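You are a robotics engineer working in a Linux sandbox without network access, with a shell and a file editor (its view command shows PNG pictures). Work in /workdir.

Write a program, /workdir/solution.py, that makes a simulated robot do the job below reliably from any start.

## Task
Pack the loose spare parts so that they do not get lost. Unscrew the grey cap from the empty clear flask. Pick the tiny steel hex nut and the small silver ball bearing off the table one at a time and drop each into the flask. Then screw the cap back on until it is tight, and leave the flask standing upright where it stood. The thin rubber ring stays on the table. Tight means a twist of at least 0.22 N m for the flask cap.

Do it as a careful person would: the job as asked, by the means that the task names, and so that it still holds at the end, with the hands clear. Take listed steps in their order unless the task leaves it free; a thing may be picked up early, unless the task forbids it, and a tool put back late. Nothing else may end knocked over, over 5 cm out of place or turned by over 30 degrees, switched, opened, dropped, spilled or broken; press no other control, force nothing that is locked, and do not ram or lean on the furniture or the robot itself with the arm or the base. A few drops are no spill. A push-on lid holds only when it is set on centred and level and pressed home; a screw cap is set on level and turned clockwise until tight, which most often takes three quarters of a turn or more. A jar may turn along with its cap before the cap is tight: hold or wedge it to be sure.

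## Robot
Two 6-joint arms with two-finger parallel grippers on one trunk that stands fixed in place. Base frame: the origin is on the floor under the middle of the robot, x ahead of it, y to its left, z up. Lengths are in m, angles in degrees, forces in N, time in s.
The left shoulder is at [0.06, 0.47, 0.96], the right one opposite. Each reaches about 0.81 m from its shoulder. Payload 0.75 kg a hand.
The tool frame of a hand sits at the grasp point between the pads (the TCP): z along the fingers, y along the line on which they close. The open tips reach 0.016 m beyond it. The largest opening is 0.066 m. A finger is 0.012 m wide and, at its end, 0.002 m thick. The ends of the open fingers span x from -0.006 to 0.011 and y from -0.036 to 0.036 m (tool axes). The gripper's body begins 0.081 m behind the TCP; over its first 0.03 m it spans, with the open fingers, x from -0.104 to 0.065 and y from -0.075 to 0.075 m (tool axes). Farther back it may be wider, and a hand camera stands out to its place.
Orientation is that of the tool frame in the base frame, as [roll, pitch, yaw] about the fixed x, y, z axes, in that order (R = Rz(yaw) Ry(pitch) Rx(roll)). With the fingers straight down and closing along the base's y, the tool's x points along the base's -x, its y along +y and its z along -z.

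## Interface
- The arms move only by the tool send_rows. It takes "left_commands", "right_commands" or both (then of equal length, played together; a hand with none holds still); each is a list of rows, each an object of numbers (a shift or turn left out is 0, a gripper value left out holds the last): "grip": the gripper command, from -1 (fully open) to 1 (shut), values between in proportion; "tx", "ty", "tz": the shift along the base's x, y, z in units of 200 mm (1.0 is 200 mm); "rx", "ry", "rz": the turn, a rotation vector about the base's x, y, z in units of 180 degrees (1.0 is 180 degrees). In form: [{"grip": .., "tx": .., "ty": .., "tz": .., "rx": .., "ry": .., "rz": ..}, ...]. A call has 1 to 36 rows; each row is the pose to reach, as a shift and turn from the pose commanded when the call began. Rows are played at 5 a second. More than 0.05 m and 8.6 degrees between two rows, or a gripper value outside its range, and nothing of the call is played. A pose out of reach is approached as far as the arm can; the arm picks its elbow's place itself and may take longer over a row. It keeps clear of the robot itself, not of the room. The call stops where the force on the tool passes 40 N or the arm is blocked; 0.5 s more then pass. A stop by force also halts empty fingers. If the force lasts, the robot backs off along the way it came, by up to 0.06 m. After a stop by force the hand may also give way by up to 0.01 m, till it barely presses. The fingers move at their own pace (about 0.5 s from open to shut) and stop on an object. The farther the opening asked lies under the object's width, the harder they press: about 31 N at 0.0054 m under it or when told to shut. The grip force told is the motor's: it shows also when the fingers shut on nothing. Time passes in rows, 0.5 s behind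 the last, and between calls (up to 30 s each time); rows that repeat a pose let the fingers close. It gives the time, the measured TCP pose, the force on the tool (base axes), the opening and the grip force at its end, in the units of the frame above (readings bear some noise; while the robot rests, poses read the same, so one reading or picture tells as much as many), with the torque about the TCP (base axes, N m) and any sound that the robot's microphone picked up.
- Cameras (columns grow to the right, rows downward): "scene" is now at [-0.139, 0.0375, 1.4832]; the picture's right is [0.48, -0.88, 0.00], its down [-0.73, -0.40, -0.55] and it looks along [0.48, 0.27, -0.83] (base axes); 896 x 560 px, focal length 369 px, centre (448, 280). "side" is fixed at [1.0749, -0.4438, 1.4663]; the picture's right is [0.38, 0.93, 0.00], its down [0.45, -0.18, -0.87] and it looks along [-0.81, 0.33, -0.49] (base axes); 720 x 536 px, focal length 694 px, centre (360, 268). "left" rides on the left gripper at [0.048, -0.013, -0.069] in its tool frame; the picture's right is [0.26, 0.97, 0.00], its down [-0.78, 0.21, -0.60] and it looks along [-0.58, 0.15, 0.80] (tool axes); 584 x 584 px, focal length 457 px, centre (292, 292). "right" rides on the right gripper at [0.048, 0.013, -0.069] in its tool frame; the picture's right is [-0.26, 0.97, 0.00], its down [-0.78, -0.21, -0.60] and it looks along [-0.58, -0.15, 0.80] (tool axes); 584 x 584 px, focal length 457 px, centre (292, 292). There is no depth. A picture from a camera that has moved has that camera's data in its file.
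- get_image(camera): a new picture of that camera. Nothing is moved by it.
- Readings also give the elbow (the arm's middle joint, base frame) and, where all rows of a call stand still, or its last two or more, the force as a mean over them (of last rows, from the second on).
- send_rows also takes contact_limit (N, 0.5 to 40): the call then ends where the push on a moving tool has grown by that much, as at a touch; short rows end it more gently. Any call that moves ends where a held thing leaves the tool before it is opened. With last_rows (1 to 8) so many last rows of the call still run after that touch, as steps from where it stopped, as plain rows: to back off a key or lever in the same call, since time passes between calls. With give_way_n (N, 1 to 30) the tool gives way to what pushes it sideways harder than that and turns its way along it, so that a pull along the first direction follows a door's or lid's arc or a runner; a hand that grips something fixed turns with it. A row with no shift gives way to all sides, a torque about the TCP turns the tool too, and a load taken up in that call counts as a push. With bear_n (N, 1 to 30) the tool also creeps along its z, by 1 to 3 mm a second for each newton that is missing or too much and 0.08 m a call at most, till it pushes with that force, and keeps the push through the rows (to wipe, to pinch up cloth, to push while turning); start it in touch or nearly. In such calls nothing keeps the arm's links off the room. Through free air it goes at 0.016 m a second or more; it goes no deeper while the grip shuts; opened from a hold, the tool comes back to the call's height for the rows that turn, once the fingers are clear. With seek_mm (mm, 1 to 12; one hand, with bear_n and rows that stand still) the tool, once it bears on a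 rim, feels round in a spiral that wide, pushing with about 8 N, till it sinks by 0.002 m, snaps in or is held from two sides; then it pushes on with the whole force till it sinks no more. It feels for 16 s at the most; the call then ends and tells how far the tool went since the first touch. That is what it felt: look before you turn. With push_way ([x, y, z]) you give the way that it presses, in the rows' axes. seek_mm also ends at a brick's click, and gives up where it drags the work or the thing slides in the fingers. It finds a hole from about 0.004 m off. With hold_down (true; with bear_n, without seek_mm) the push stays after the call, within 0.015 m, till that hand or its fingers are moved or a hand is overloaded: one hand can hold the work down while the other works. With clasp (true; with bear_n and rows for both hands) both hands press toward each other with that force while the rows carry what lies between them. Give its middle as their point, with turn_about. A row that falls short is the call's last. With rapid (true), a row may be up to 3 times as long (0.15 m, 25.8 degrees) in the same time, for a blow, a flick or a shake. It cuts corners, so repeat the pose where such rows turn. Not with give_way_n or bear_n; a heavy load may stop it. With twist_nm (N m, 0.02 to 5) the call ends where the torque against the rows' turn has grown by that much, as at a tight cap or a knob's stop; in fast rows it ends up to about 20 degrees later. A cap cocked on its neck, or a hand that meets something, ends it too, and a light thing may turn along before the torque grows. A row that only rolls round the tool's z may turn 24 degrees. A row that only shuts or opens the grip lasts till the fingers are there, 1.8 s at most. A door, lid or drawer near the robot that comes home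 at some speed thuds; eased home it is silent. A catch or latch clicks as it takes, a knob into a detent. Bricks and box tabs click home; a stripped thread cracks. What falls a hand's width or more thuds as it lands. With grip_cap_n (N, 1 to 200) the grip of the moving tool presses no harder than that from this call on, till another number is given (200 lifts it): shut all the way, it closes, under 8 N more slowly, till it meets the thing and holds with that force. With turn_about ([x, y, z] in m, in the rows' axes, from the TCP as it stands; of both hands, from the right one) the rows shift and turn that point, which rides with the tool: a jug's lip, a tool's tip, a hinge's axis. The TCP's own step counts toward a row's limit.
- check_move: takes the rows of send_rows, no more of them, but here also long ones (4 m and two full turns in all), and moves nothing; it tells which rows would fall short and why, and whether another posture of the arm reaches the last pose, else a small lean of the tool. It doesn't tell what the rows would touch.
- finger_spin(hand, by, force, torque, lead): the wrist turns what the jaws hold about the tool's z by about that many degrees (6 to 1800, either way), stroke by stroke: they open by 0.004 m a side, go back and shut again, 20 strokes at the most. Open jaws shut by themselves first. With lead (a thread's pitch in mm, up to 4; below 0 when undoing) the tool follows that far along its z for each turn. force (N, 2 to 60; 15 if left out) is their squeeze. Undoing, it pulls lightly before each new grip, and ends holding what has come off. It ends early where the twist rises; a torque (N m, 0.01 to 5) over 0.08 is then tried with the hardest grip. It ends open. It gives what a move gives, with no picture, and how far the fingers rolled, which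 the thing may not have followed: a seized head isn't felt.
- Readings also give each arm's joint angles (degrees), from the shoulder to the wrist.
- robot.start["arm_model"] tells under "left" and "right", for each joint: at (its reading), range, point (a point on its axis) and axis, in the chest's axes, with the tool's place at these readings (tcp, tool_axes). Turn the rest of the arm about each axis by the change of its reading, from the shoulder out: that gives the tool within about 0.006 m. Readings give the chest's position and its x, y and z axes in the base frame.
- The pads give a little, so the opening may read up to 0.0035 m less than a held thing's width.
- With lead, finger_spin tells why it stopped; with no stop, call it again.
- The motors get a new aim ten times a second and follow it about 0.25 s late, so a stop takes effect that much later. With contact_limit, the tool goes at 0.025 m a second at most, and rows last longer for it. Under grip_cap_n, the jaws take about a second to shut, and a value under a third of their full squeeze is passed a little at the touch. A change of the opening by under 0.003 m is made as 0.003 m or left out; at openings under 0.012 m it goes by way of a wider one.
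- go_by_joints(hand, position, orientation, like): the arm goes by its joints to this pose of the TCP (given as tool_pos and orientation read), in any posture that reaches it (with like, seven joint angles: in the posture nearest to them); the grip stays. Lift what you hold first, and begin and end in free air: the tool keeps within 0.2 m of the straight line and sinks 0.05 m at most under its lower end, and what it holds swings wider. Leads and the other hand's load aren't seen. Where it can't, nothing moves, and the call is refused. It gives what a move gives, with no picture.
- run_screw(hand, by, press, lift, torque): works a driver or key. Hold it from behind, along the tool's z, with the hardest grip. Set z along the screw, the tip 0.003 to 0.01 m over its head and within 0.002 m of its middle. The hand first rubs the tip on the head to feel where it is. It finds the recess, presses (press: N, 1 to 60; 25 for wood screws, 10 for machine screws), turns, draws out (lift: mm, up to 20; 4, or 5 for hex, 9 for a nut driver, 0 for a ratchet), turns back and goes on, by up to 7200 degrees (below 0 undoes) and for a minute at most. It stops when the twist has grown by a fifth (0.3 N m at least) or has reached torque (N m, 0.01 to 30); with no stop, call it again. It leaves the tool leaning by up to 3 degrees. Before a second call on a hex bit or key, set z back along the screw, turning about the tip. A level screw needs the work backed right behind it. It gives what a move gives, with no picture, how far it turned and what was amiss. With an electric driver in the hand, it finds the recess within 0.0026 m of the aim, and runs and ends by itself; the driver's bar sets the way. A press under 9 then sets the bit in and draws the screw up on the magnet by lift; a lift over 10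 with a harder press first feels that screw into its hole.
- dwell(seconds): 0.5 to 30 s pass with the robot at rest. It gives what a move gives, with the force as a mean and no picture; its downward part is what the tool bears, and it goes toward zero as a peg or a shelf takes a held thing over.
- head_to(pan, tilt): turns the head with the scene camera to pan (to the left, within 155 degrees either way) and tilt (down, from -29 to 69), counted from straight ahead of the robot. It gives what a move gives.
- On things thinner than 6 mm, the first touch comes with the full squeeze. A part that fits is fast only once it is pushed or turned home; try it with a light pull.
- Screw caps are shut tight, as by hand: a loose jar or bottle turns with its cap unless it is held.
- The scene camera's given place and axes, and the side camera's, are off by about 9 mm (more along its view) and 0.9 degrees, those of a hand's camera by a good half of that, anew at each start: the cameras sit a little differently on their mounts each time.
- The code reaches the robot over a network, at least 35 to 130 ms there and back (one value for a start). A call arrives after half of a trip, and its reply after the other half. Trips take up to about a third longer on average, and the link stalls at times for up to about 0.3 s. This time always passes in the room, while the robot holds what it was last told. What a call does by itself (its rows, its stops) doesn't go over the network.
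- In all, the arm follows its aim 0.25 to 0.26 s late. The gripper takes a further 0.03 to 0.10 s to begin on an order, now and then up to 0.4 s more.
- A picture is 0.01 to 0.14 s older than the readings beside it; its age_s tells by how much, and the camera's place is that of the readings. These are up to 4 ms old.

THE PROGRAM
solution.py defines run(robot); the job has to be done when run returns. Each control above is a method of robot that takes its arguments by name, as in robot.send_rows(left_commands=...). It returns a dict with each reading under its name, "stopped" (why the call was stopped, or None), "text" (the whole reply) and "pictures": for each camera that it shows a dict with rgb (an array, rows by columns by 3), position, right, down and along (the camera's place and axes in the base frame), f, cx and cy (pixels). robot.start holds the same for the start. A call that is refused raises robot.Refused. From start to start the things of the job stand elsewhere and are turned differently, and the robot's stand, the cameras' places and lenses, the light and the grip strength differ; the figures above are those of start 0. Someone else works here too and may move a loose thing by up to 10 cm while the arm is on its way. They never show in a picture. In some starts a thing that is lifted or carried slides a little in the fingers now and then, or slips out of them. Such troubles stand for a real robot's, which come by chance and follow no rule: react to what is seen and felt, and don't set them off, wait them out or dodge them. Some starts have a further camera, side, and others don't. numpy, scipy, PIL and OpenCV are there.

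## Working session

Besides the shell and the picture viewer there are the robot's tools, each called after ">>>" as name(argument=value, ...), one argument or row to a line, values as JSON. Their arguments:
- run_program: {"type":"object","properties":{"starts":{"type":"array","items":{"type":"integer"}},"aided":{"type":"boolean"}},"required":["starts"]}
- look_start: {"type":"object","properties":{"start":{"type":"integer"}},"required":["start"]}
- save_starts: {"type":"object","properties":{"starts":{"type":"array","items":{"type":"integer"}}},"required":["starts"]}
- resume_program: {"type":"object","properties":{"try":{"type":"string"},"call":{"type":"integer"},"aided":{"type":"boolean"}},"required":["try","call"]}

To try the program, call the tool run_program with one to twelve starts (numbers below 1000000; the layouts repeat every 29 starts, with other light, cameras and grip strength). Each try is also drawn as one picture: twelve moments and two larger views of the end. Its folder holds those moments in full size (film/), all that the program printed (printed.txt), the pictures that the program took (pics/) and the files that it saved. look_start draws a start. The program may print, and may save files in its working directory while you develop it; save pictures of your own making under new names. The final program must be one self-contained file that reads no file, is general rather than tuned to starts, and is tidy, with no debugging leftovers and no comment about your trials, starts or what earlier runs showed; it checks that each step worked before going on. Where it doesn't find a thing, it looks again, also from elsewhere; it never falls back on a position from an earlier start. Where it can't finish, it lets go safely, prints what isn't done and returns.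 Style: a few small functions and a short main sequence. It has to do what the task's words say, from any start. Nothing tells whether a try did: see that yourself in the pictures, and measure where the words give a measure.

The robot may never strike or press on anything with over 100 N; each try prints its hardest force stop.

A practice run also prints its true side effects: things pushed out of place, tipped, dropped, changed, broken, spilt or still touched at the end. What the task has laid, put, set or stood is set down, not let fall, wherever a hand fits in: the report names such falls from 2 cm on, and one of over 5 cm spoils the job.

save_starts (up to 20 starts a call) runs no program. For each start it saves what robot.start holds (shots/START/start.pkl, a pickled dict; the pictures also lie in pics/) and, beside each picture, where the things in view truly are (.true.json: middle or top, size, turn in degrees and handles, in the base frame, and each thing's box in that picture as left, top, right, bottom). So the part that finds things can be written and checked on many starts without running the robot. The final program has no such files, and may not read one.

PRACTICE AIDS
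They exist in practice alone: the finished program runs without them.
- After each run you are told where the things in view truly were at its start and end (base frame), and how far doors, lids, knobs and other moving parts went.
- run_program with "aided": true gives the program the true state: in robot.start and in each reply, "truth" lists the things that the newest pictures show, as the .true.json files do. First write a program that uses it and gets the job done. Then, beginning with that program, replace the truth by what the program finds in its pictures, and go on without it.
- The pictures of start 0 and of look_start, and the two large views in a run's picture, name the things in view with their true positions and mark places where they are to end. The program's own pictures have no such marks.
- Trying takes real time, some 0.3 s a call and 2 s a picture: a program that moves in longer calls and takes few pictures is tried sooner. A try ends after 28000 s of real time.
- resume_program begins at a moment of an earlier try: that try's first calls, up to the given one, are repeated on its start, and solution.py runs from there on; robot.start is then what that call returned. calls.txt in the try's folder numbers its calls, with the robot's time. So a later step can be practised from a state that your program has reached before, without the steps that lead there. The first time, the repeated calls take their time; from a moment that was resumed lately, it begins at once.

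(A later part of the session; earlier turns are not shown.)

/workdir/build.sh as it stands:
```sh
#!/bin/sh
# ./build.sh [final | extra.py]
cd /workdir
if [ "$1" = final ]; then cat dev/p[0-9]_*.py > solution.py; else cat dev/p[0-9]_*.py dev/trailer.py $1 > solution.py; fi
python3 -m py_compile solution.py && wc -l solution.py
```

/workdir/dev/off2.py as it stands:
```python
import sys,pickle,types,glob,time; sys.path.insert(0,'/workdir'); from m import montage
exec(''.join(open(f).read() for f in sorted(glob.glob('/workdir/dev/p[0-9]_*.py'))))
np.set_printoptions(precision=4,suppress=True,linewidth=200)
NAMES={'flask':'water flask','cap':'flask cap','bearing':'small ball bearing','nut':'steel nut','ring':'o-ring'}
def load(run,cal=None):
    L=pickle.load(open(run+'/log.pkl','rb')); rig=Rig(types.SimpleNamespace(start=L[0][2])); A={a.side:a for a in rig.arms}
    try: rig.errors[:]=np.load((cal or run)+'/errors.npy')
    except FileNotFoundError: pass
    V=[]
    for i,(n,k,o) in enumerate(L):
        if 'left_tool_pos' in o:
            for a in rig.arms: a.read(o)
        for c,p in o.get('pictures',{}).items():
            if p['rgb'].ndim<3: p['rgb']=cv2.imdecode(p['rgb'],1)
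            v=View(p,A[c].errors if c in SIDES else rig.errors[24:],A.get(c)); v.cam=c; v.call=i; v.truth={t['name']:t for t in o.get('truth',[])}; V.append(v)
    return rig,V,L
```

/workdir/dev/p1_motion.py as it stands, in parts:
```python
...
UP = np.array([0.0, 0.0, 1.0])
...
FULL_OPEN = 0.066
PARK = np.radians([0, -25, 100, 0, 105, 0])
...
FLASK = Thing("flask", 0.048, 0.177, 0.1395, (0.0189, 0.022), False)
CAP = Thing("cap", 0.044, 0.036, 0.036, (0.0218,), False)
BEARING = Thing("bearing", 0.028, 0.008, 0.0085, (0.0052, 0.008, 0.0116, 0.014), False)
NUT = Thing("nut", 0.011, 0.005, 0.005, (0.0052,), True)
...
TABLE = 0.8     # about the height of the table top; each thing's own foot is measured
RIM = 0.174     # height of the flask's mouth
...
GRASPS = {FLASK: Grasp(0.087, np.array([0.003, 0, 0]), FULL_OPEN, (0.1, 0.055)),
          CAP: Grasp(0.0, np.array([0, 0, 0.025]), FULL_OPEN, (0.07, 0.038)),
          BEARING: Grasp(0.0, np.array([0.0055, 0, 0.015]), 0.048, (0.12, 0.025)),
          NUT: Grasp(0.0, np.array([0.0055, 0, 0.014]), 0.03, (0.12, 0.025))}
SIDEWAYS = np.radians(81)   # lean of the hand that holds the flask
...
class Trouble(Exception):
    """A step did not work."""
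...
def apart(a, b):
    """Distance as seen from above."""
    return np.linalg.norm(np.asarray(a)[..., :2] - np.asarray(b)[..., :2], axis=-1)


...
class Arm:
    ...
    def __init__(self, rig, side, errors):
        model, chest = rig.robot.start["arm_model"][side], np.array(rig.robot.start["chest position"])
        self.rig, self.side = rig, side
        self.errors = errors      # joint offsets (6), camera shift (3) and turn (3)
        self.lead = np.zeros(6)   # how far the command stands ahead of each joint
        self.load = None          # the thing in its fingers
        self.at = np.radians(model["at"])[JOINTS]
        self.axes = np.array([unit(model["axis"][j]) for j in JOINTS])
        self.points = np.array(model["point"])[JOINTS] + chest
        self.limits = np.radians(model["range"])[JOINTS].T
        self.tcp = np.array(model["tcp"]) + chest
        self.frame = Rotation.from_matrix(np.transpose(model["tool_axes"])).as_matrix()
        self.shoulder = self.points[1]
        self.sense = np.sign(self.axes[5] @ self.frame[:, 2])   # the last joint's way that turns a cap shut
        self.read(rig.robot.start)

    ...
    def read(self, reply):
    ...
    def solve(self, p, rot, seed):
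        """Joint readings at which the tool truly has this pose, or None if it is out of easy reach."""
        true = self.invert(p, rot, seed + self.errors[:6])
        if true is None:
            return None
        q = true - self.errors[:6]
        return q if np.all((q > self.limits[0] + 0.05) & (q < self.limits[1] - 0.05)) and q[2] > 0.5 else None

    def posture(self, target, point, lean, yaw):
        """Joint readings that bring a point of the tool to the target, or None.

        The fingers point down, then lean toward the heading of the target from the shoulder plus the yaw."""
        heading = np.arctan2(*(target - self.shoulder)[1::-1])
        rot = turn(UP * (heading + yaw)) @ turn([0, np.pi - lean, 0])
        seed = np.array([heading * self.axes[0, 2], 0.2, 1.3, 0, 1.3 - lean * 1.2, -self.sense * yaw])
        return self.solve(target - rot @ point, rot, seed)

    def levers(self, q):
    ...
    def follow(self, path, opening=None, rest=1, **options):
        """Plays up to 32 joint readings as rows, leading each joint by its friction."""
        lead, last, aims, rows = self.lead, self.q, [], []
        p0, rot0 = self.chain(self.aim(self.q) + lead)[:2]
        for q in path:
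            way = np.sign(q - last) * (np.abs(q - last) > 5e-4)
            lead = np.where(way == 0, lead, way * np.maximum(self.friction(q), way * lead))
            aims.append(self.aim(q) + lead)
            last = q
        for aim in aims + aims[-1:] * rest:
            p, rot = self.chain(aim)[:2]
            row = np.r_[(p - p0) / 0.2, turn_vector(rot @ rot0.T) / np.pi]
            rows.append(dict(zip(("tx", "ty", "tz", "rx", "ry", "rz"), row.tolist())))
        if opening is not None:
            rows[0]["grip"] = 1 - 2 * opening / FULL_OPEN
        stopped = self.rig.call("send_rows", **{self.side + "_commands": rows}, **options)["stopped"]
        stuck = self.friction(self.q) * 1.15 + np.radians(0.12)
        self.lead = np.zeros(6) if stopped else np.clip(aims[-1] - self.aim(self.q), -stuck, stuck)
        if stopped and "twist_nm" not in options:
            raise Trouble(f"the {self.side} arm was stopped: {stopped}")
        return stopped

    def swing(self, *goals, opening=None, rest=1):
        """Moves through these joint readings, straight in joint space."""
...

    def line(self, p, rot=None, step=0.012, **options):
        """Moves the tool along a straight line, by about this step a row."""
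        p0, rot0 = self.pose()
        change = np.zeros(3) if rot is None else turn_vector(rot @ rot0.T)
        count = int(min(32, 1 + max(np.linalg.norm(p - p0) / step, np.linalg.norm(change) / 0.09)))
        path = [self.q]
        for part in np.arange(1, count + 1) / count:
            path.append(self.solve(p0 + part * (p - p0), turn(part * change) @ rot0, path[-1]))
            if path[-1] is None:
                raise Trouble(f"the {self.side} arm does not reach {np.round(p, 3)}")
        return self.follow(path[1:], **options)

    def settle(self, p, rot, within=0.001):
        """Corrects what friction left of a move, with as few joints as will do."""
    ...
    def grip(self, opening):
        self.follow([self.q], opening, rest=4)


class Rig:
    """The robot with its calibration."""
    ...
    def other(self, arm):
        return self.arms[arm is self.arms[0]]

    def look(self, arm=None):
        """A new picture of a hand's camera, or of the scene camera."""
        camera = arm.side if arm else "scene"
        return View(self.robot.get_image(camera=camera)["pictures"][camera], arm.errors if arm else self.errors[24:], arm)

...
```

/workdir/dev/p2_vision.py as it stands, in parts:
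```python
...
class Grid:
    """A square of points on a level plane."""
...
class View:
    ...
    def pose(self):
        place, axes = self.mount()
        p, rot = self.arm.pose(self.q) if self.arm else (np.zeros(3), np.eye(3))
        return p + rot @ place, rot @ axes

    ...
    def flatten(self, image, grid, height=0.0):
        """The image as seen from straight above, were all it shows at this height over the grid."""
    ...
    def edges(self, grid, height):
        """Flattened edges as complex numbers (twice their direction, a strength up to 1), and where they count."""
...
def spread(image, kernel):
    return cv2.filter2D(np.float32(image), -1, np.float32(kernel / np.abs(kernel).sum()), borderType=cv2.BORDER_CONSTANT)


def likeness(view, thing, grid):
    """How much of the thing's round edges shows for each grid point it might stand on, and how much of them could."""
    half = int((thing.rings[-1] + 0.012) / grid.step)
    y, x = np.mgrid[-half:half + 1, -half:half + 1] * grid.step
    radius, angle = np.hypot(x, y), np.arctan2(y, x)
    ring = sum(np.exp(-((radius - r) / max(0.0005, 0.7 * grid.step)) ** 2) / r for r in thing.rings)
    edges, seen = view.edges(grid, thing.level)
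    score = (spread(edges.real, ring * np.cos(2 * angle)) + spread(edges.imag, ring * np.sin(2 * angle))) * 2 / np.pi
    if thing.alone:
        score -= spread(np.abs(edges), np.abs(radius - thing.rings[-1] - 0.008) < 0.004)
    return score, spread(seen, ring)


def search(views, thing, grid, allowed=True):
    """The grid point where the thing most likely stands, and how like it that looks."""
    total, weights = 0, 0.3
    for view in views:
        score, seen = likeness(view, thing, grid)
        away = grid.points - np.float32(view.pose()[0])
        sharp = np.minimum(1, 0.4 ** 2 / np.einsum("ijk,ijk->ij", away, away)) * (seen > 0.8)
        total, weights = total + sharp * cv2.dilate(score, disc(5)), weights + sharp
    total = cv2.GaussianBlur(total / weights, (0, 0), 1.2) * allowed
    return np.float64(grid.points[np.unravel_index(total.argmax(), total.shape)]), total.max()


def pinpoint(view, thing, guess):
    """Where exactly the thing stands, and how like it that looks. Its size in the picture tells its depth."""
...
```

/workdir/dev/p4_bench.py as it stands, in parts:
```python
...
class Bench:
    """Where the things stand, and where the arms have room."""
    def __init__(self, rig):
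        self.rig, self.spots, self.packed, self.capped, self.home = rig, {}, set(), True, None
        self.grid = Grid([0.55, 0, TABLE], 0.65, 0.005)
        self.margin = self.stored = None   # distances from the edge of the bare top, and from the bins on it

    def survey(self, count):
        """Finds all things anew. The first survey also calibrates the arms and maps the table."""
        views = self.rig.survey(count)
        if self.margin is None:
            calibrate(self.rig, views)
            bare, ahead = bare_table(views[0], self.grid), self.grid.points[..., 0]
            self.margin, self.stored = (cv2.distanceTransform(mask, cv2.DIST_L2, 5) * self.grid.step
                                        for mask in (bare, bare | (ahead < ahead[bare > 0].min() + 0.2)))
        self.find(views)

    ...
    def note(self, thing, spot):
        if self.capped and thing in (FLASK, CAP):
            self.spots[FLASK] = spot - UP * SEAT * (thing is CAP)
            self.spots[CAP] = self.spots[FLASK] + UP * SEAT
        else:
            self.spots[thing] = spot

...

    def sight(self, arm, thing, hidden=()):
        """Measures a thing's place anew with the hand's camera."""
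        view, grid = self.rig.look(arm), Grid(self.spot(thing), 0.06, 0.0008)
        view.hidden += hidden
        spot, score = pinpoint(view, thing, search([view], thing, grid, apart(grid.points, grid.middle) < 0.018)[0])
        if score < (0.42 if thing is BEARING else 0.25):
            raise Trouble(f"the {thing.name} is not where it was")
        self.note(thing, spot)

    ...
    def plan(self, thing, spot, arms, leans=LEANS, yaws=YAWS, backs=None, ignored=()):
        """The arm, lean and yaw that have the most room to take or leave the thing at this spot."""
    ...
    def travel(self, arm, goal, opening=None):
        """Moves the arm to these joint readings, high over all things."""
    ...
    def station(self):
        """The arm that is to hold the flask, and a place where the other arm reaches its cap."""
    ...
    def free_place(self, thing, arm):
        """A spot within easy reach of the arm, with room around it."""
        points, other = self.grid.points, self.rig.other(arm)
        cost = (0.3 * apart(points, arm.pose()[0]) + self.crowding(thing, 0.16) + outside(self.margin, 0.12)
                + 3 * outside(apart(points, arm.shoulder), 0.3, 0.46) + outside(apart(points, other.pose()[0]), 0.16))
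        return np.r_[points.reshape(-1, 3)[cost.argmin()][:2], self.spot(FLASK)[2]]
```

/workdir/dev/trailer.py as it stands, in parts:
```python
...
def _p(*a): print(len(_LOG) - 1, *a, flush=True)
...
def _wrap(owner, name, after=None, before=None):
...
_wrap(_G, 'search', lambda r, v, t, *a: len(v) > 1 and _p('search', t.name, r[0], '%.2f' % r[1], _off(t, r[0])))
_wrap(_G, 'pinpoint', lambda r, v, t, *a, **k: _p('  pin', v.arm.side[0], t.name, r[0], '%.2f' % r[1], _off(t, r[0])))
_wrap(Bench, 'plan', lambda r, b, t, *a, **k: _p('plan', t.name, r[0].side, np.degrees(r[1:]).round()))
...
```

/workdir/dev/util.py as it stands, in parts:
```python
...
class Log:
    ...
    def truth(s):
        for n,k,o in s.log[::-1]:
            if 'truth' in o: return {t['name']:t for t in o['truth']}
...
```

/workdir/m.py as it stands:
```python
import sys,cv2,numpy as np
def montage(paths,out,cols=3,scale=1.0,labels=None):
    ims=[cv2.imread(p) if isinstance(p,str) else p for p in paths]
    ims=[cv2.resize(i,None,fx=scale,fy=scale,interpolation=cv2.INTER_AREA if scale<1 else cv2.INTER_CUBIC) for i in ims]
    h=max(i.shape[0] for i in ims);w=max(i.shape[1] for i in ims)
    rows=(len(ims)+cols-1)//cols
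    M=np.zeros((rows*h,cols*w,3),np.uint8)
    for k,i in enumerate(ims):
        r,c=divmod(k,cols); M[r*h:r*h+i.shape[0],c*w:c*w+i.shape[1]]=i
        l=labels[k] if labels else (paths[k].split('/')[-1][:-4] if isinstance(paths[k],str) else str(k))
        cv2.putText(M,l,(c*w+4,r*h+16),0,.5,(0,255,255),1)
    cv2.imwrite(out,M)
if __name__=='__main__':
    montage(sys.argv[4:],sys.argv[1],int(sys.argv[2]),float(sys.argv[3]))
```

```bash
cd /workdir && head -40 runs/011_start0/printed.txt; head -24 runs/011_start4/printed.txt; python3 m.py v/a.png 3 0.8 runs/011_start0/pics/{078,080}_left.png $(ls runs/011_start4/pics/*png | tail -4); ls runs/011_start0/pics/*png | tail -3
```

```text
38 search cap [0.4588 0.1092 0.941 ] 0.67 off [-7.2 -2.8 -0. ] tilt 0
38 search bearing [0.394  0.2472 0.8   ] 0.68 off [-5.   0.2  0. ] tilt 0
38 search nut [0.5836 0.06   0.8   ] 0.25 off [-8.4 -1.   0. ] tilt 0
38 search ring [ 0.5716 -0.0828  0.8   ] 0.51 off [-8.4 -1.8  0. ] tilt 0
38 ==open_flask
38 station right [0.36 0.11 0.8 ]
40   pin r flask [0.4616 0.1118 0.7975] 0.41 off [-4.4 -0.2 -2.5] tilt 0
41   line [-1.1 -0.2 -1.1] r [0.4299 0.0673 0.895 ] w 0.0660 F [ -8.3 -14.3   5.6] tw -0.05 q7 -0
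42   pin r flask [0.4598 0.1097 0.7968] 0.51 off [-6.2 -2.3 -3.2] tilt 0
43   settle [-0.7  0.2 -2.4]
44   line [ 0.6 -1.2  1.3] r [0.4607 0.1089 0.8881] w 0.0660 F [-11.  -17.9   5.2] tw -0.00 q7 -1
45   grip 0.000 r [0.4602 0.1099 0.8882] w 0.0455 F [ -8.5 -14.5   5.5] tw -0.10 q7 -1
45 ==carry right 
46   line [-0.4 -0.1 -2.9] r [0.4598 0.1098 0.9013] w 0.0455 F [ 11.6  16.6 -12. ] tw -0.02 q7 -1
47   line [ 0.4 -1.2  0.7] r [0.3606 0.1092 0.9049] w 0.0455 F [ 9.3 16.1 -9.7] tw 0.04 q7 -0
48   line [-0.2  0.6  3.3] r [0.36   0.111  0.8885] w 0.0455 F [ -5.7 -13.2   7.8] tw 0.00 q7 -0
51   pin l cap [0.3616 0.1148 0.9384] 0.76 off [-3.4  0.8 -2.6] tilt 0
52   line [ 0.  -2.5 -3.9] l [0.3616 0.1123 0.9974] w 0.0660 F [ 14.7 -17.1   4.1] tw -0.05 q7 -163
53   pin l cap [0.3615 0.115  0.9388] 0.70 off [-3.5  1.  -2.2] tilt 0
54   settle [ 0.3 -0.6 -0.2]
55   line [ 0.8 -1.3  0.2] l [0.3622 0.1136 0.964 ] w 0.0660 F [ 0.8 -1.6  5.8] tw -0.02 q7 -163
56   settle [ 0.3 -0.3 -1.9]
57   grip 0.000 l [0.3616 0.115  0.9618] w 0.0422 F [-3.2  4.5  2.5] tw -0.01 q7 -163
59   roll False l [0.3624 0.1152 0.9646] w 0.0422 F [ 0.9  2.9 10.9] tw 0.08 q7 166
60   line [-0.4 -0.4 -4.1] l [0.362  0.1148 0.9725] w 0.0422 F [ 2.1  1.5 -8.5] tw -0.02 q7 167
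61   line [-0.5 -0.4  0.1] l [0.3619 0.1148 0.9647] w 0.0422 F [ 1.1 -0.6  7.4] tw 0.02 q7 167
62   grip 0.066 l [0.3611 0.1144 0.9624] w 0.0660 F [ 2.9 -1.9  4.8] tw 0.00 q7 167
64   roll False l [0.3624 0.1142 0.9651] w 0.0660 F [  8.3 -10.3  -0.2] tw -0.02 q7 -166
65   grip 0.000 l [0.3623 0.1143 0.9654] w 0.0422 F [ 7.8 -8.8 -0.4] tw -0.02 q7 -166
67   roll False l [0.3629 0.1139 0.9659] w 0.0422 F [-8.3  9.1  0.5] tw 0.01 q7 166
68   line [ 0.6  0.1 -1.3] l [0.3635 0.1139 0.9766] w 0.0422 F [ 1.7 -1.1 -8.4] tw 0.01 q7 166
69   line [-0.5 -0.2  0.8] l [0.363  0.1138 1.0124] w 0.0422 F [ 1.7 -2.4 -8.4] tw -0.00 q7 166
69 ==put_down left
69 plan cap left [0. 0.]
71   line [-2.7  1.   1.2] l [0.5022 0.366  0.819 ] w 0.0422 F [-4.4  1.6  8.9] tw -0.04 q7 -3
71 ==withdraw left
72   grip 0.066 l [0.5019 0.3663 0.8161] w 0.0660 F [-6.7  2.1  4.9] tw -0.05 q7 -3
73   line [-2.4  0.5 -3.1] l [0.4999 0.3668 0.853 ] w 0.0660 F [ 0.8  0.6 -9.6] tw -0.01 q7 -2
74 ==withdraw right
75   grip 0.066 r [0.3603 0.1129 0.8881] w 0.0657 F [1.  0.2 3.4] tw -0.04 q7 -1
38 search cap [0.2608 0.018  0.941 ] 0.76 off [-2.2  1.  -0. ] tilt 0
38 search bearing [0.2764 0.2376 0.8   ] 0.74 off [-1.6  2.6  0. ] tilt 0
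38 search nut [ 0.346  -0.1512  0.8   ] 0.38 off [-4.   1.8  0. ] tilt 0
38 search ring [ 0.5272 -0.1644  0.8   ] 0.58 off [-2.8  2.6  0. ] tilt 0
38 ==open_flask
38 station right [0.285 0.06  0.8  ]
40   pin r flask [0.261  0.0204 0.7992] 0.45 off [-2.   3.4 -0.8] tilt 0
41   line [-1.1  0.  -2.1] r [ 0.2395 -0.0294  0.8957] w 0.0661 F [-5.6 -9.4  6.5] tw -0.01 q7 -3
42   pin r flask [0.2602 0.0186 0.8011] 0.51 off [-2.8  1.6  1.1] tilt 0
43   settle [ 0.2  0.6 -1. ]
44   line [ 1.2 -1.6 -0.9] r [0.2615 0.0174 0.8901] w 0.0661 F [ -4.6 -11.8   5.1] tw -0.04 q7 -3
45   grip 0.000 r [0.2611 0.0188 0.8903] w 0.0445 F [-2.6 -8.8  7.9] tw -0.07 q7 -3
45 ==carry right 
46   line [ 0.2 -0.2 -1.4] r [0.2612 0.0186 0.9049] w 0.0445 F [  4.3   6.7 -10.9] tw 0.01 q7 -3
47   line [-0.5 -0.1 -1.8] r [0.2847 0.0603 0.9045] w 0.0445 F [ -7.6 -13.    5.1] tw -0.02 q7 -2
48   line [ 2.8  4.1 17.1] r [0.288  0.0646 0.9044] w 0.0445 F [-3.2 -9.5 15.6] tw 0.11 q7 -3
51   pin l cap [0.29   0.0657 0.9398] 0.75 off [-2.   2.7 -1.2] tilt 0
52   line [ 0.2 -2.6 -3.2] l [0.2902 0.0631 0.9996] w 0.0661 F [-3.1  2.6  2. ] tw -0.04 q7 -160
53   pin l cap [0.2898 0.0659 0.9396] 0.70 off [-2.2  2.9 -1.4] tilt 0
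55   settle [ 0.2  0.8 -0.4]
56   line [ 0.3 -1.  -1.9] l [0.2901 0.065  0.9628] w 0.0661 F [ 1.8 -3.5  6. ] tw 0.01 q7 -160
59   settle [ 0.1  0.6 -0.8]
60   grip 0.000 l [0.29   0.0667 0.9648] w 0.0423 F [-2.5  3.7 -6.5] tw -0.07 q7 -160
62   roll False l [0.2898 0.0674 0.9674] w 0.0423 F [-9.3 14.9 -2.8] tw 0.00 q7 166
runs/011_start0/pics/066_left.png
runs/011_start0/pics/101_left.png
runs/011_start0/pics/103_left.png[ WARN:0@0.020] global loadsave.cpp:275 findDecoder imread_('runs/011_start0/pics/078_left.png'): can't open/read file: check file path/integrity
[ WARN:0@0.020] global loadsave.cpp:275 findDecoder imread_('runs/011_start0/pics/080_left.png'): can't open/read file: check file path/integrity
Traceback (most recent call last):
  File "/workdir/m.py", line 14, in <module>
    montage(sys.argv[4:],sys.argv[1],int(sys.argv[2]),float(sys.argv[3]))
    ~~~~~~~^^^^^^^^^^^^^^^^^^^^^^^^^^^^^^^^^^^^^^^^^^^^^^^^^^^^^^^^^^^^^^
  File "/workdir/m.py", line 4, in montage
    ims=[cv2.resize(i,None,fx=scale,fy=scale,interpolation=cv2.INTER_AREA if scale<1 else cv2.INTER_CUBIC) for i in ims]
         ~~~~~~~~~~^^^^^^^^^^^^^^^^^^^^^^^^^^^^^^^^^^^^^^^^^^^^^^^^^^^^^^^^^^^^^^^^^^^^^^^^^^^^^^^^^^^^^^^
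cv2.error: OpenCV(4.12.0) /io/opencv/modules/imgproc/src/resize.cpp:4208: error: (-215:Assertion failed) !ssize.empty() in function 'resize'
```

View /workdir/runs/011_start4/film.png

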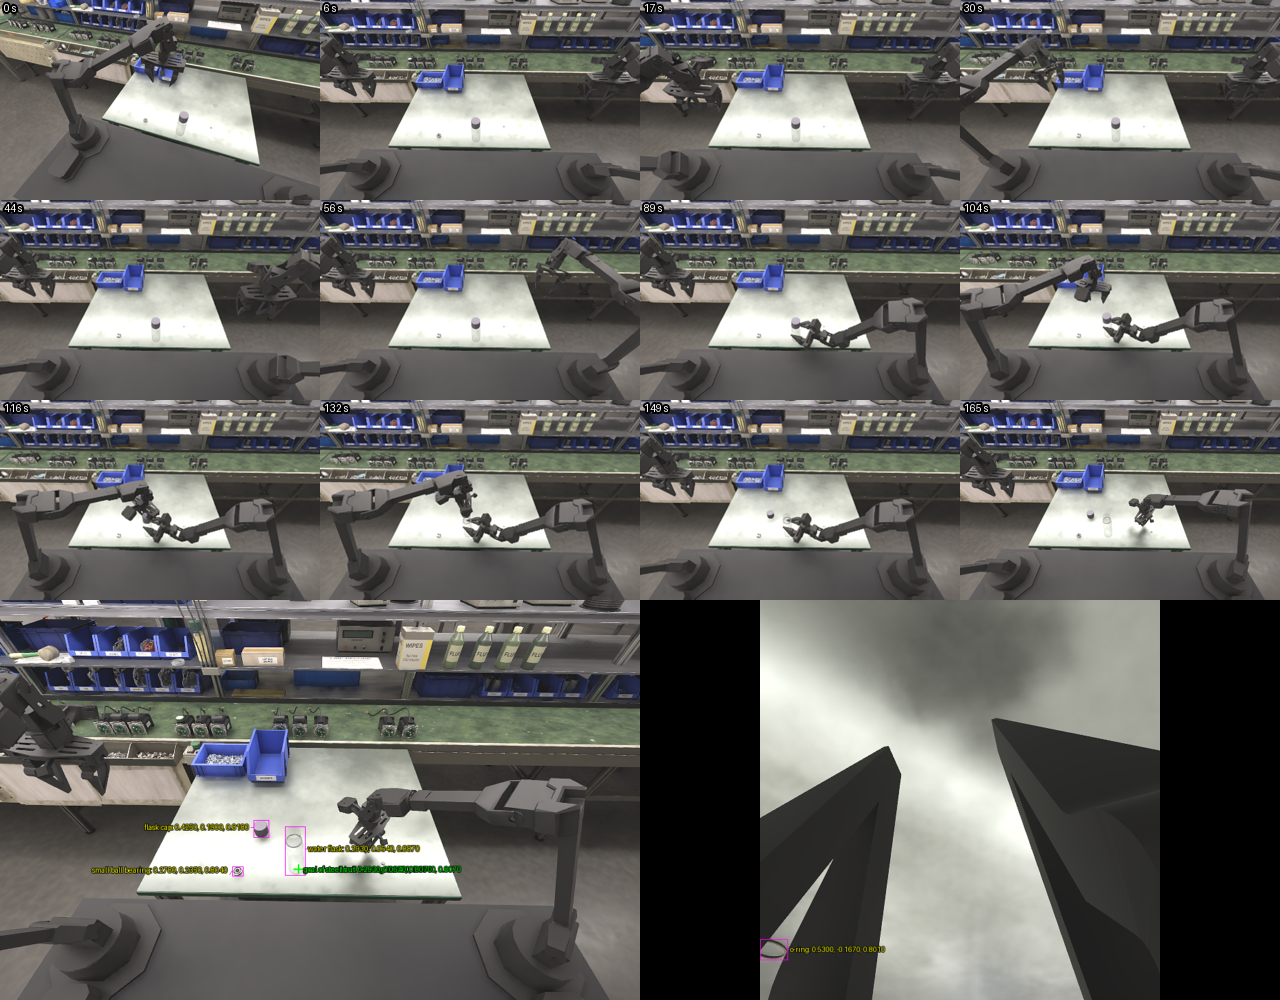

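```bash
cd /workdir && cat > dev/t18.py <<'E'
from off2 import *
rig,V,L=load('runs/011_start0'); ims=[]
for v in V[-2:]:
    X=np.array([.5854,.0605,.798]); g=Grid(X,.04,.0004); s,_=likeness(v,NUT,g); e,_=v.edges(g,.005)
    ims+=[v.rgb[...,::-1]]+[cv2.resize(x,(584,584)) for x in (np.dstack([np.uint8(v.flatten(v.rgb[...,c],g,.005)) for c in(2,1,0)]),cv2.cvtColor(np.uint8(np.abs(e)*255),8),cv2.cvtColor(np.uint8(np.clip(s*400,0,255)),8))]
    print(v.truth.get('steel nut'))
montage(ims,'v/a.png',4,.65)
E
python3 dev/t18.py
```

```text
{'name': 'steel nut', 'centre': [0.592, 0.061, 0.802], 'size': [0.012, 0.01, 0.005], 'yaw': 111.0, 'tilt': 0, 'foot_top_z': [0.8, 0.805]}
{'name': 'steel nut', 'centre': [0.592, 0.061, 0.802], 'size': [0.012, 0.01, 0.005], 'yaw': 111.0, 'tilt': 0, 'foot_top_z': [0.8, 0.805]}
```

View /workdir/v/a.png

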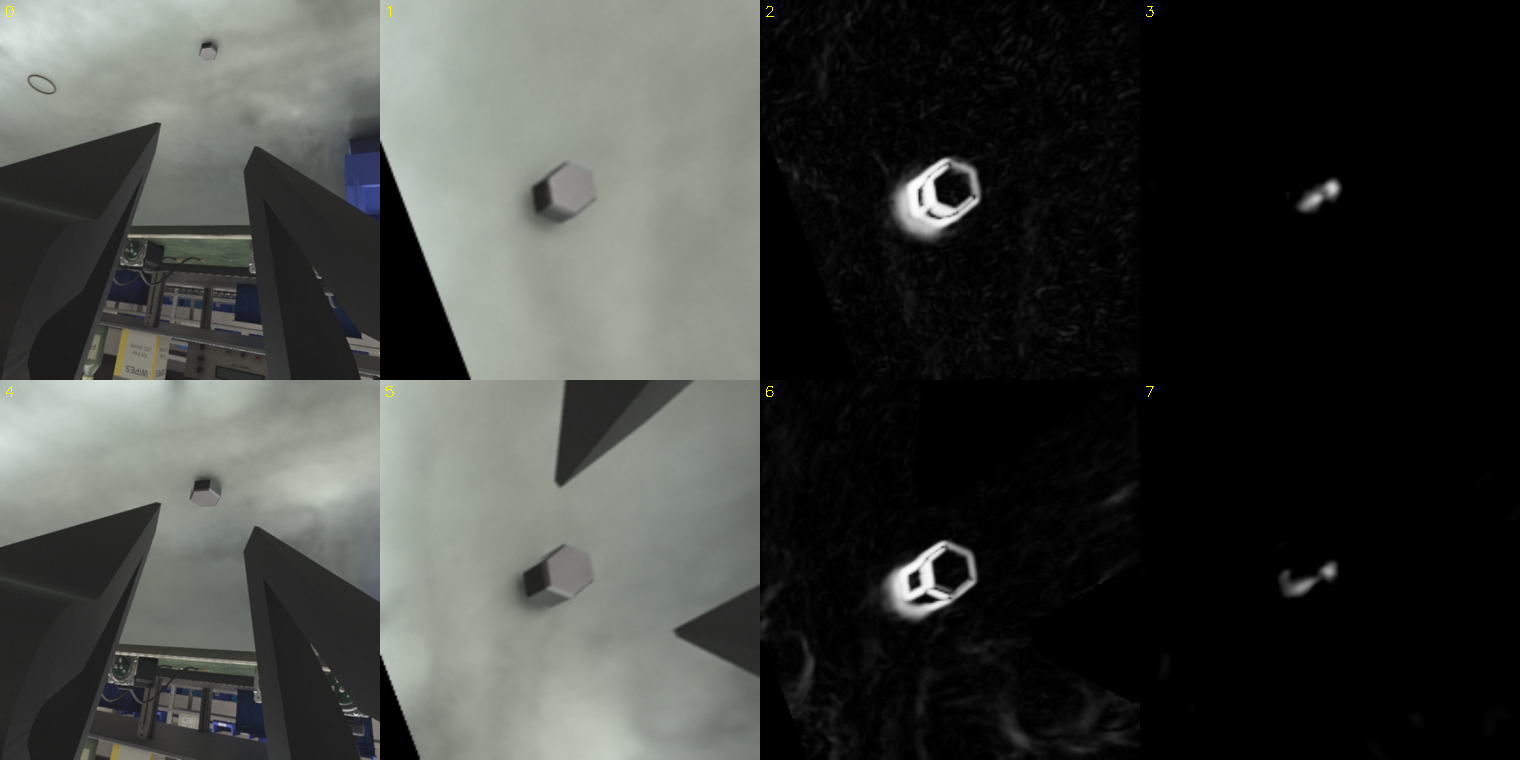

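```bash
cd /workdir && python3 - <<'E'
s=open('dev/p2_vision.py').read()
a=s.index('def likeness('); b=s.index('def search(')
s=s[:a]+'''def likeness(view, thing, grid):
    """How much of the thing's round edges shows for each grid point it might stand on, and how much of them could."""
    ray = view.pose()[0] - grid.middle
    foot = complex(*ray[:2]) / ray[2] * thing.height if thing.alone and grid.step < 0.001 else 1e-9
    half = int((thing.rings[-1] + 0.012 + abs(foot)) / grid.step)
    y, x = np.mgrid[-half:half + 1, -half:half + 1] * grid.step
    top = x + 1j * y
    outline = top - foot * np.clip((top / foot).real, 0, 1)   # close by, the side of a lone thing shows as well
    ring = sum(np.exp(2j * np.angle(way) - ((np.abs(way) - r) / max(0.0005, 0.7 * grid.step)) ** 2) / r
               for r in thing.rings for way in (top, outline))
    edges, seen = view.edges(grid, thing.level)
    score = (spread(edges.real, ring.real) + spread(edges.imag, ring.imag)) * 2 / np.pi
    if thing.alone:
        score -= spread(np.abs(edges), np.abs(np.abs(outline) - thing.rings[-1] - 0.007) < 0.004)
    return score, spread(seen, np.abs(ring))


'''+s[b:]
open('dev/p2_vision.py','w').write(s)
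E
python3 dev/t18.py
```

```text
{'name': 'steel nut', 'centre': [0.592, 0.061, 0.802], 'size': [0.012, 0.01, 0.005], 'yaw': 111.0, 'tilt': 0, 'foot_top_z': [0.8, 0.805]}
{'name': 'steel nut', 'centre': [0.592, 0.061, 0.802], 'size': [0.012, 0.01, 0.005], 'yaw': 111.0, 'tilt': 0, 'foot_top_z': [0.8, 0.805]}
```

View /workdir/v/a.png

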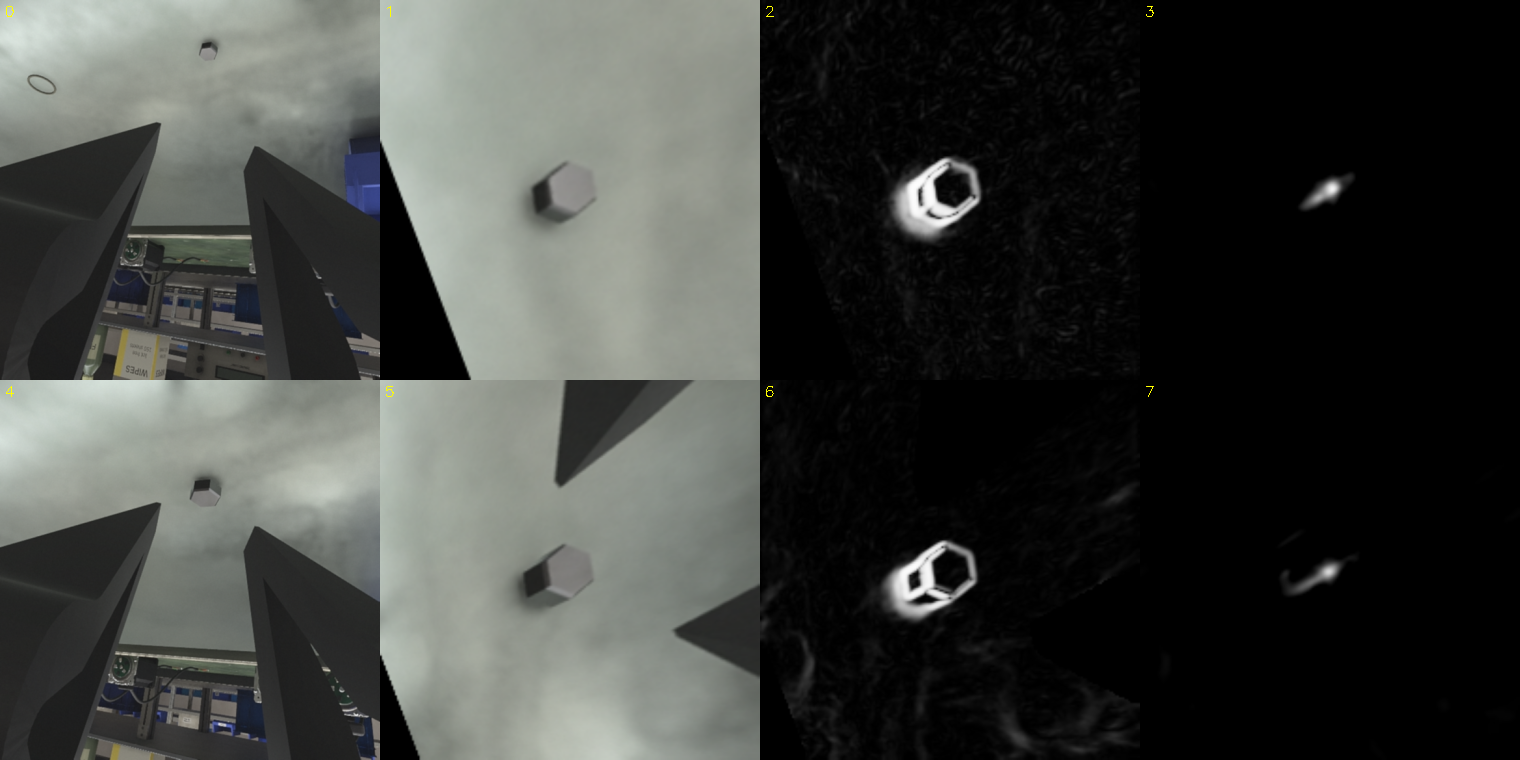

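```bash
cd /workdir && sed -i 's/if stopped and "twist_nm" not in options:/if stopped and not options:/; s/    def line(self, p, rot=None, step=0.012, \*\*options):/    def line(self, p, rot=None, step=0.012, **options):/' dev/p1_motion.py && python3 - <<'E'
s=open('dev/p1_motion.py').read()
s=s.replace('''        self.load = None          # the thing in its fingers
''','''        self.load = None          # the thing in its fingers,
        self.point = self.lean = None   # the point of the tool where that sits, and the lean it was taken with
''')
s=s.replace('''        return self.solve(target - rot @ point, rot, seed)
''','''        return self.solve(target - rot @ point, rot, seed)
''')
open('dev/p1_motion.py','w').write(s)
s=open('dev/p4_bench.py').read()
s=s.replace('''        self.rig, self.spots, self.packed, self.capped, self.home = rig, {}, set(), True, None
''','''        self.rig, self.spots, self.packed, self.home = rig, {}, set(), None
        self.capped, self.tight, self.surveys = True, False, 0
''').replace('def survey(self, count):','def survey(self):').replace('''        views = self.rig.survey(count)
''','''        views, self.surveys = self.rig.survey(self.surveys), self.surveys + 1
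''').replace("def sight(self, arm, thing, hidden=()):","def sight(self, arm, thing):").replace("        view.hidden += hidden\n","")
open('dev/p4_bench.py','w').write(s)
E
cat > dev/p5_job.py <<'E'


# ---------------------------------------------------------------- handling

def pose_for(arm, target, point, lean, yaw):
    q = arm.posture(target, point, lean, yaw)
    if q is None:
        raise Trouble(f"the {arm.side} arm does not reach {np.round(target, 2)}")
    return q


def shift(arm, way, **options):
    arm.line(arm.pose()[0] + way, **options)


def holds(arm):
    return arm.load is not None and -0.007 < arm.width - arm.load.width < 0.003


def check_hold(arm):
    if not holds(arm):
        raise Trouble(f"the {arm.load.name} is not in the {arm.side} hand")


def close_on(bench, arm, thing, lean):
    arm.grip(0)
    p, rot = arm.pose()
    arm.load, arm.lean = thing, lean
    arm.point = rot.T @ (bench.spot(thing) + UP * GRASPS[thing].height - p) * [1, 0, 1]
    check_hold(arm)


def take(bench, thing, arm, lean, yaw):
    """Steers the hand to the thing by its camera and closes it."""
    grasp = GRASPS[thing]

    def goal(back):
        return pose_for(arm, bench.spot(thing) + UP * grasp.height, grasp.point + UP * back, lean, yaw)

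    far, near = grasp.backs
    bench.travel(arm, goal(far), grasp.opening)
    bench.sight(arm, thing)
    arm.line(*arm.pose(goal(near)), rest=2)
    bench.sight(arm, thing)
    arm.settle(*arm.pose(goal(near)), within=0.0015)
    arm.line(*arm.pose(goal(0)), step=0.006)
    if thing is CAP:
        arm.settle(*arm.pose(goal(0)))
    close_on(bench, arm, thing, lean)


def withdraw(bench, arm):
    """Opens the hand, backs it away along its fingers and parks the arm."""
    arm.grip(GRASPS[arm.load].opening if arm.load else max(arm.width, 0.02))
    arm.load = None
    p, rot = arm.pose()
    if p[2] < TABLE + 0.2:
        shift(arm, -rot[:, 2] * (0.04 if rot[2, 2] < -0.3 else 0.06))
    bench.travel(arm, PARK, FULL_OPEN)


def put_down(bench, arm):
    """Sets what the hand holds on a free part of the table."""
    thing, spot = arm.load, bench.free_place(arm.load, arm)
    _, lean, yaw = bench.plan(thing, spot, [arm], [arm.lean])
    bench.travel(arm, pose_for(arm, spot + UP * 0.03, arm.point, lean, yaw))
    arm.line(*arm.pose(pose_for(arm, spot - UP * 0.003, arm.point, lean, yaw)), step=0.003, contact_limit=12)
    check_hold(arm)
    bench.note(thing, spot)


def carry(bench, holder, place):
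    """Carries the flask low over the table and stands it on the place."""
    spot, grasp = np.r_[place[:2], bench.spot(FLASK)[2]], GRASPS[FLASK]

    def goal(rise):
        return holder.pose(pose_for(holder, spot + UP * (grasp.height + rise), holder.point, SIDEWAYS, 0))

    if apart(spot, bench.spot(FLASK)) > 0.008:
        shift(holder, UP * 0.016, step=0.005)
        holder.line(*goal(0.016))
        holder.line(*goal(-0.003), step=0.004)
        check_hold(holder)
        p, rot = holder.pose()
        bench.note(FLASK, np.r_[(p + rot @ holder.point)[:2], spot[2]])
        if p[2] > goal(0.005)[0][2]:   # it has slid down in the fingers
            holder.grip(FULL_OPEN)
            take(bench, FLASK, holder, SIDEWAYS, 0)


def hold_flask(bench):
    """One arm takes the flask to where the other can work on it. Gives both arms."""
    holder, place = bench.station()
    take(bench, FLASK, holder, SIDEWAYS, 0)
    if bench.home is None:
        bench.home = bench.spot(FLASK)
    carry(bench, holder, place)
    return holder, bench.rig.other(holder)


def roll(arm, way, step, **options):
    """Turns the hand about its fingers to the end of its range: way 1 shuts a cap, -1 opens it. Tells if it was stopped."""
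    start, end = arm.q, np.r_[arm.q[:5], way * arm.sense * np.radians(166)]
    path = np.linspace(start, end, 2 + int(abs(end[5] - start[5]) / step))[1:]
    return any(arm.follow(path[first:first + 32], **options) for first in range(0, len(path), 32))


def regrip(arm, way):
    """Takes the cap anew, ready for a full stroke that way."""
    arm.grip(FULL_OPEN)
    roll(arm, -way, 0.125)
    arm.grip(0)
    check_hold(arm)


def unscrew(holder, worker):
    """Turns the cap until it comes up without the flask."""
    for _ in range(4):
        roll(worker, -1, 0.11)
        low, held = worker.pose()[0], holder.pose()[0]
        shift(worker, UP * 0.018, step=0.004)
        if worker.pose()[0][2] > low[2] + 0.011 and holder.pose()[0][2] < held[2] + 0.002:
            return
        worker.line(low)
        regrip(worker, -1)
    raise Trouble("the cap does not come off")


def sight_held_cap(bench, arm):
    """Measures where the cap sits in the fingers, in which it may have slid."""
    view, (p, rot) = bench.rig.look(arm), arm.pose()
    view.hidden = []
    spot, score = max((pinpoint(view, CAP, p + rot @ arm.point - UP * slide) for slide in (0, 0.008, 0.016)), key=lambda fit: fit[1])
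    if score < 0.45:
        raise Trouble("the cap is not level in the fingers")
    arm.point = rot.T @ (spot - p)


def seat_cap(bench, worker):
    """Lowers the cap over the flask's neck."""
    def goal(gap):
        return pose_for(worker, bench.spot(FLASK) + UP * (RIM + gap), worker.point, 0, 2.8)

    bench.travel(worker, goal(0.025))
    sight_held_cap(bench, worker)
    bench.sight(worker, FLASK)
    worker.line(*worker.pose(goal(0.006)), rest=2)
    bench.sight(worker, FLASK)
    worker.settle(*worker.pose(goal(0.006)), within=0.0007)
    bench.rig.look(worker)
    bench.rig.look(bench.rig.other(worker))
    worker.line(*worker.pose(goal(-0.008)), step=0.003)
    bench.rig.look(worker)
    worker.line(*worker.pose(goal(-0.031)), step=0.004)
    bench.rig.look(worker)


def tighten(worker):
    for _ in range(4):
        if roll(worker, 1, 0.06, twist_nm=0.35):
            return
        regrip(worker, 1)
    raise Trouble("the cap does not get tight")


# ---------------------------------------------------------------- the job

def open_flask(bench):
    if bench.capped:
        holder, worker = hold_flask(bench)
        take(bench, CAP, worker, 0, -2.8)
        unscrew(holder, worker)
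        shift(worker, UP * 0.035, step=0.008)
        bench.capped = False
        put_down(bench, worker)
        withdraw(bench, worker)
        withdraw(bench, holder)


def pack(bench, part):
    arm, lean, yaw = bench.plan(part, bench.spot(part), bench.rig.arms)
    take(bench, part, arm, lean, yaw)
    shift(arm, UP * 0.03, step=0.008)
    check_hold(arm)
    _, lean, yaw = bench.plan(part, bench.spot(FLASK) + UP * (RIM + 0.01), [arm], backs=[0.05], ignored=[FLASK])
    over = RIM + 0.005 + part.width / 2 * np.sin(abs(lean - arm.lean))

    def goal(back):
        return pose_for(arm, bench.spot(FLASK) + UP * over, arm.point + UP * back, lean, yaw)

    bench.travel(arm, goal(0.04))
    bench.sight(arm, FLASK)
    arm.line(*arm.pose(goal(0.005)), rest=2)
    bench.sight(arm, FLASK)
    arm.settle(*arm.pose(goal(0)))
    check_hold(arm)
    arm.grip(GRASPS[part].opening)
    bench.rig.look(arm)
    shift(arm, UP * 0.03, opening=FULL_OPEN, rest=2)
    bench.rig.look(arm)
    bench.packed.add(part)
    del bench.spots[part]
    withdraw(bench, arm)


def close_flask(bench):
    holder, worker = hold_flask(bench)
    if bench.capped:
        take(bench, CAP, worker, 0, 2.8)
    else:
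        take(bench, CAP, *bench.plan(CAP, bench.spot(CAP), [worker], [0]))
        shift(worker, UP * 0.03, step=0.008)
        seat_cap(bench, worker)
        bench.capped = True
    tighten(worker)
    bench.rig.look(worker)
    withdraw(bench, worker)
    carry(bench, holder, bench.home)
    withdraw(bench, holder)


def recover(bench):
    """Sets down what the hands hold and parks the arms, the one that may hold the flask last."""
    for arm in sorted(bench.rig.arms, key=lambda arm: arm.load is FLASK):
        if holds(arm) and arm.load is not FLASK and not (arm.load is CAP and bench.capped):
            put_down(bench, arm)
        withdraw(bench, arm)


def attempt(bench, step, *things):
    """Does a step; when it goes wrong, clears the hands, looks at everything anew and tries again."""
    for _ in range(4):
        try:
            return step(bench, *things)
        except Trouble as trouble:
            print(f"{trouble}; looking again")
            recover(bench)
            bench.survey()
    step(bench, *things)


def run(robot):
    bench = Bench(Rig(robot))
    for arm in bench.rig.arms:
        arm.swing(PARK, opening=FULL_OPEN)
    bench.survey()
    attempt(bench, open_flask)
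    attempt(bench, pack, NUT)
    attempt(bench, pack, BEARING)
    attempt(bench, close_flask)
E
python3 - <<'E'
s=open('/workdir/dev/trailer.py').read()
s=s.replace("_wrap(_G, 'pinpoint', lambda r, v, t, *a, **k: _p(","_wrap(_G, 'pinpoint', lambda r, v, t, *a, **k: _p(")
open('/workdir/dev/trailer.py','w').write(s)
E
./build.sh
```

```text
927 solution.py
```

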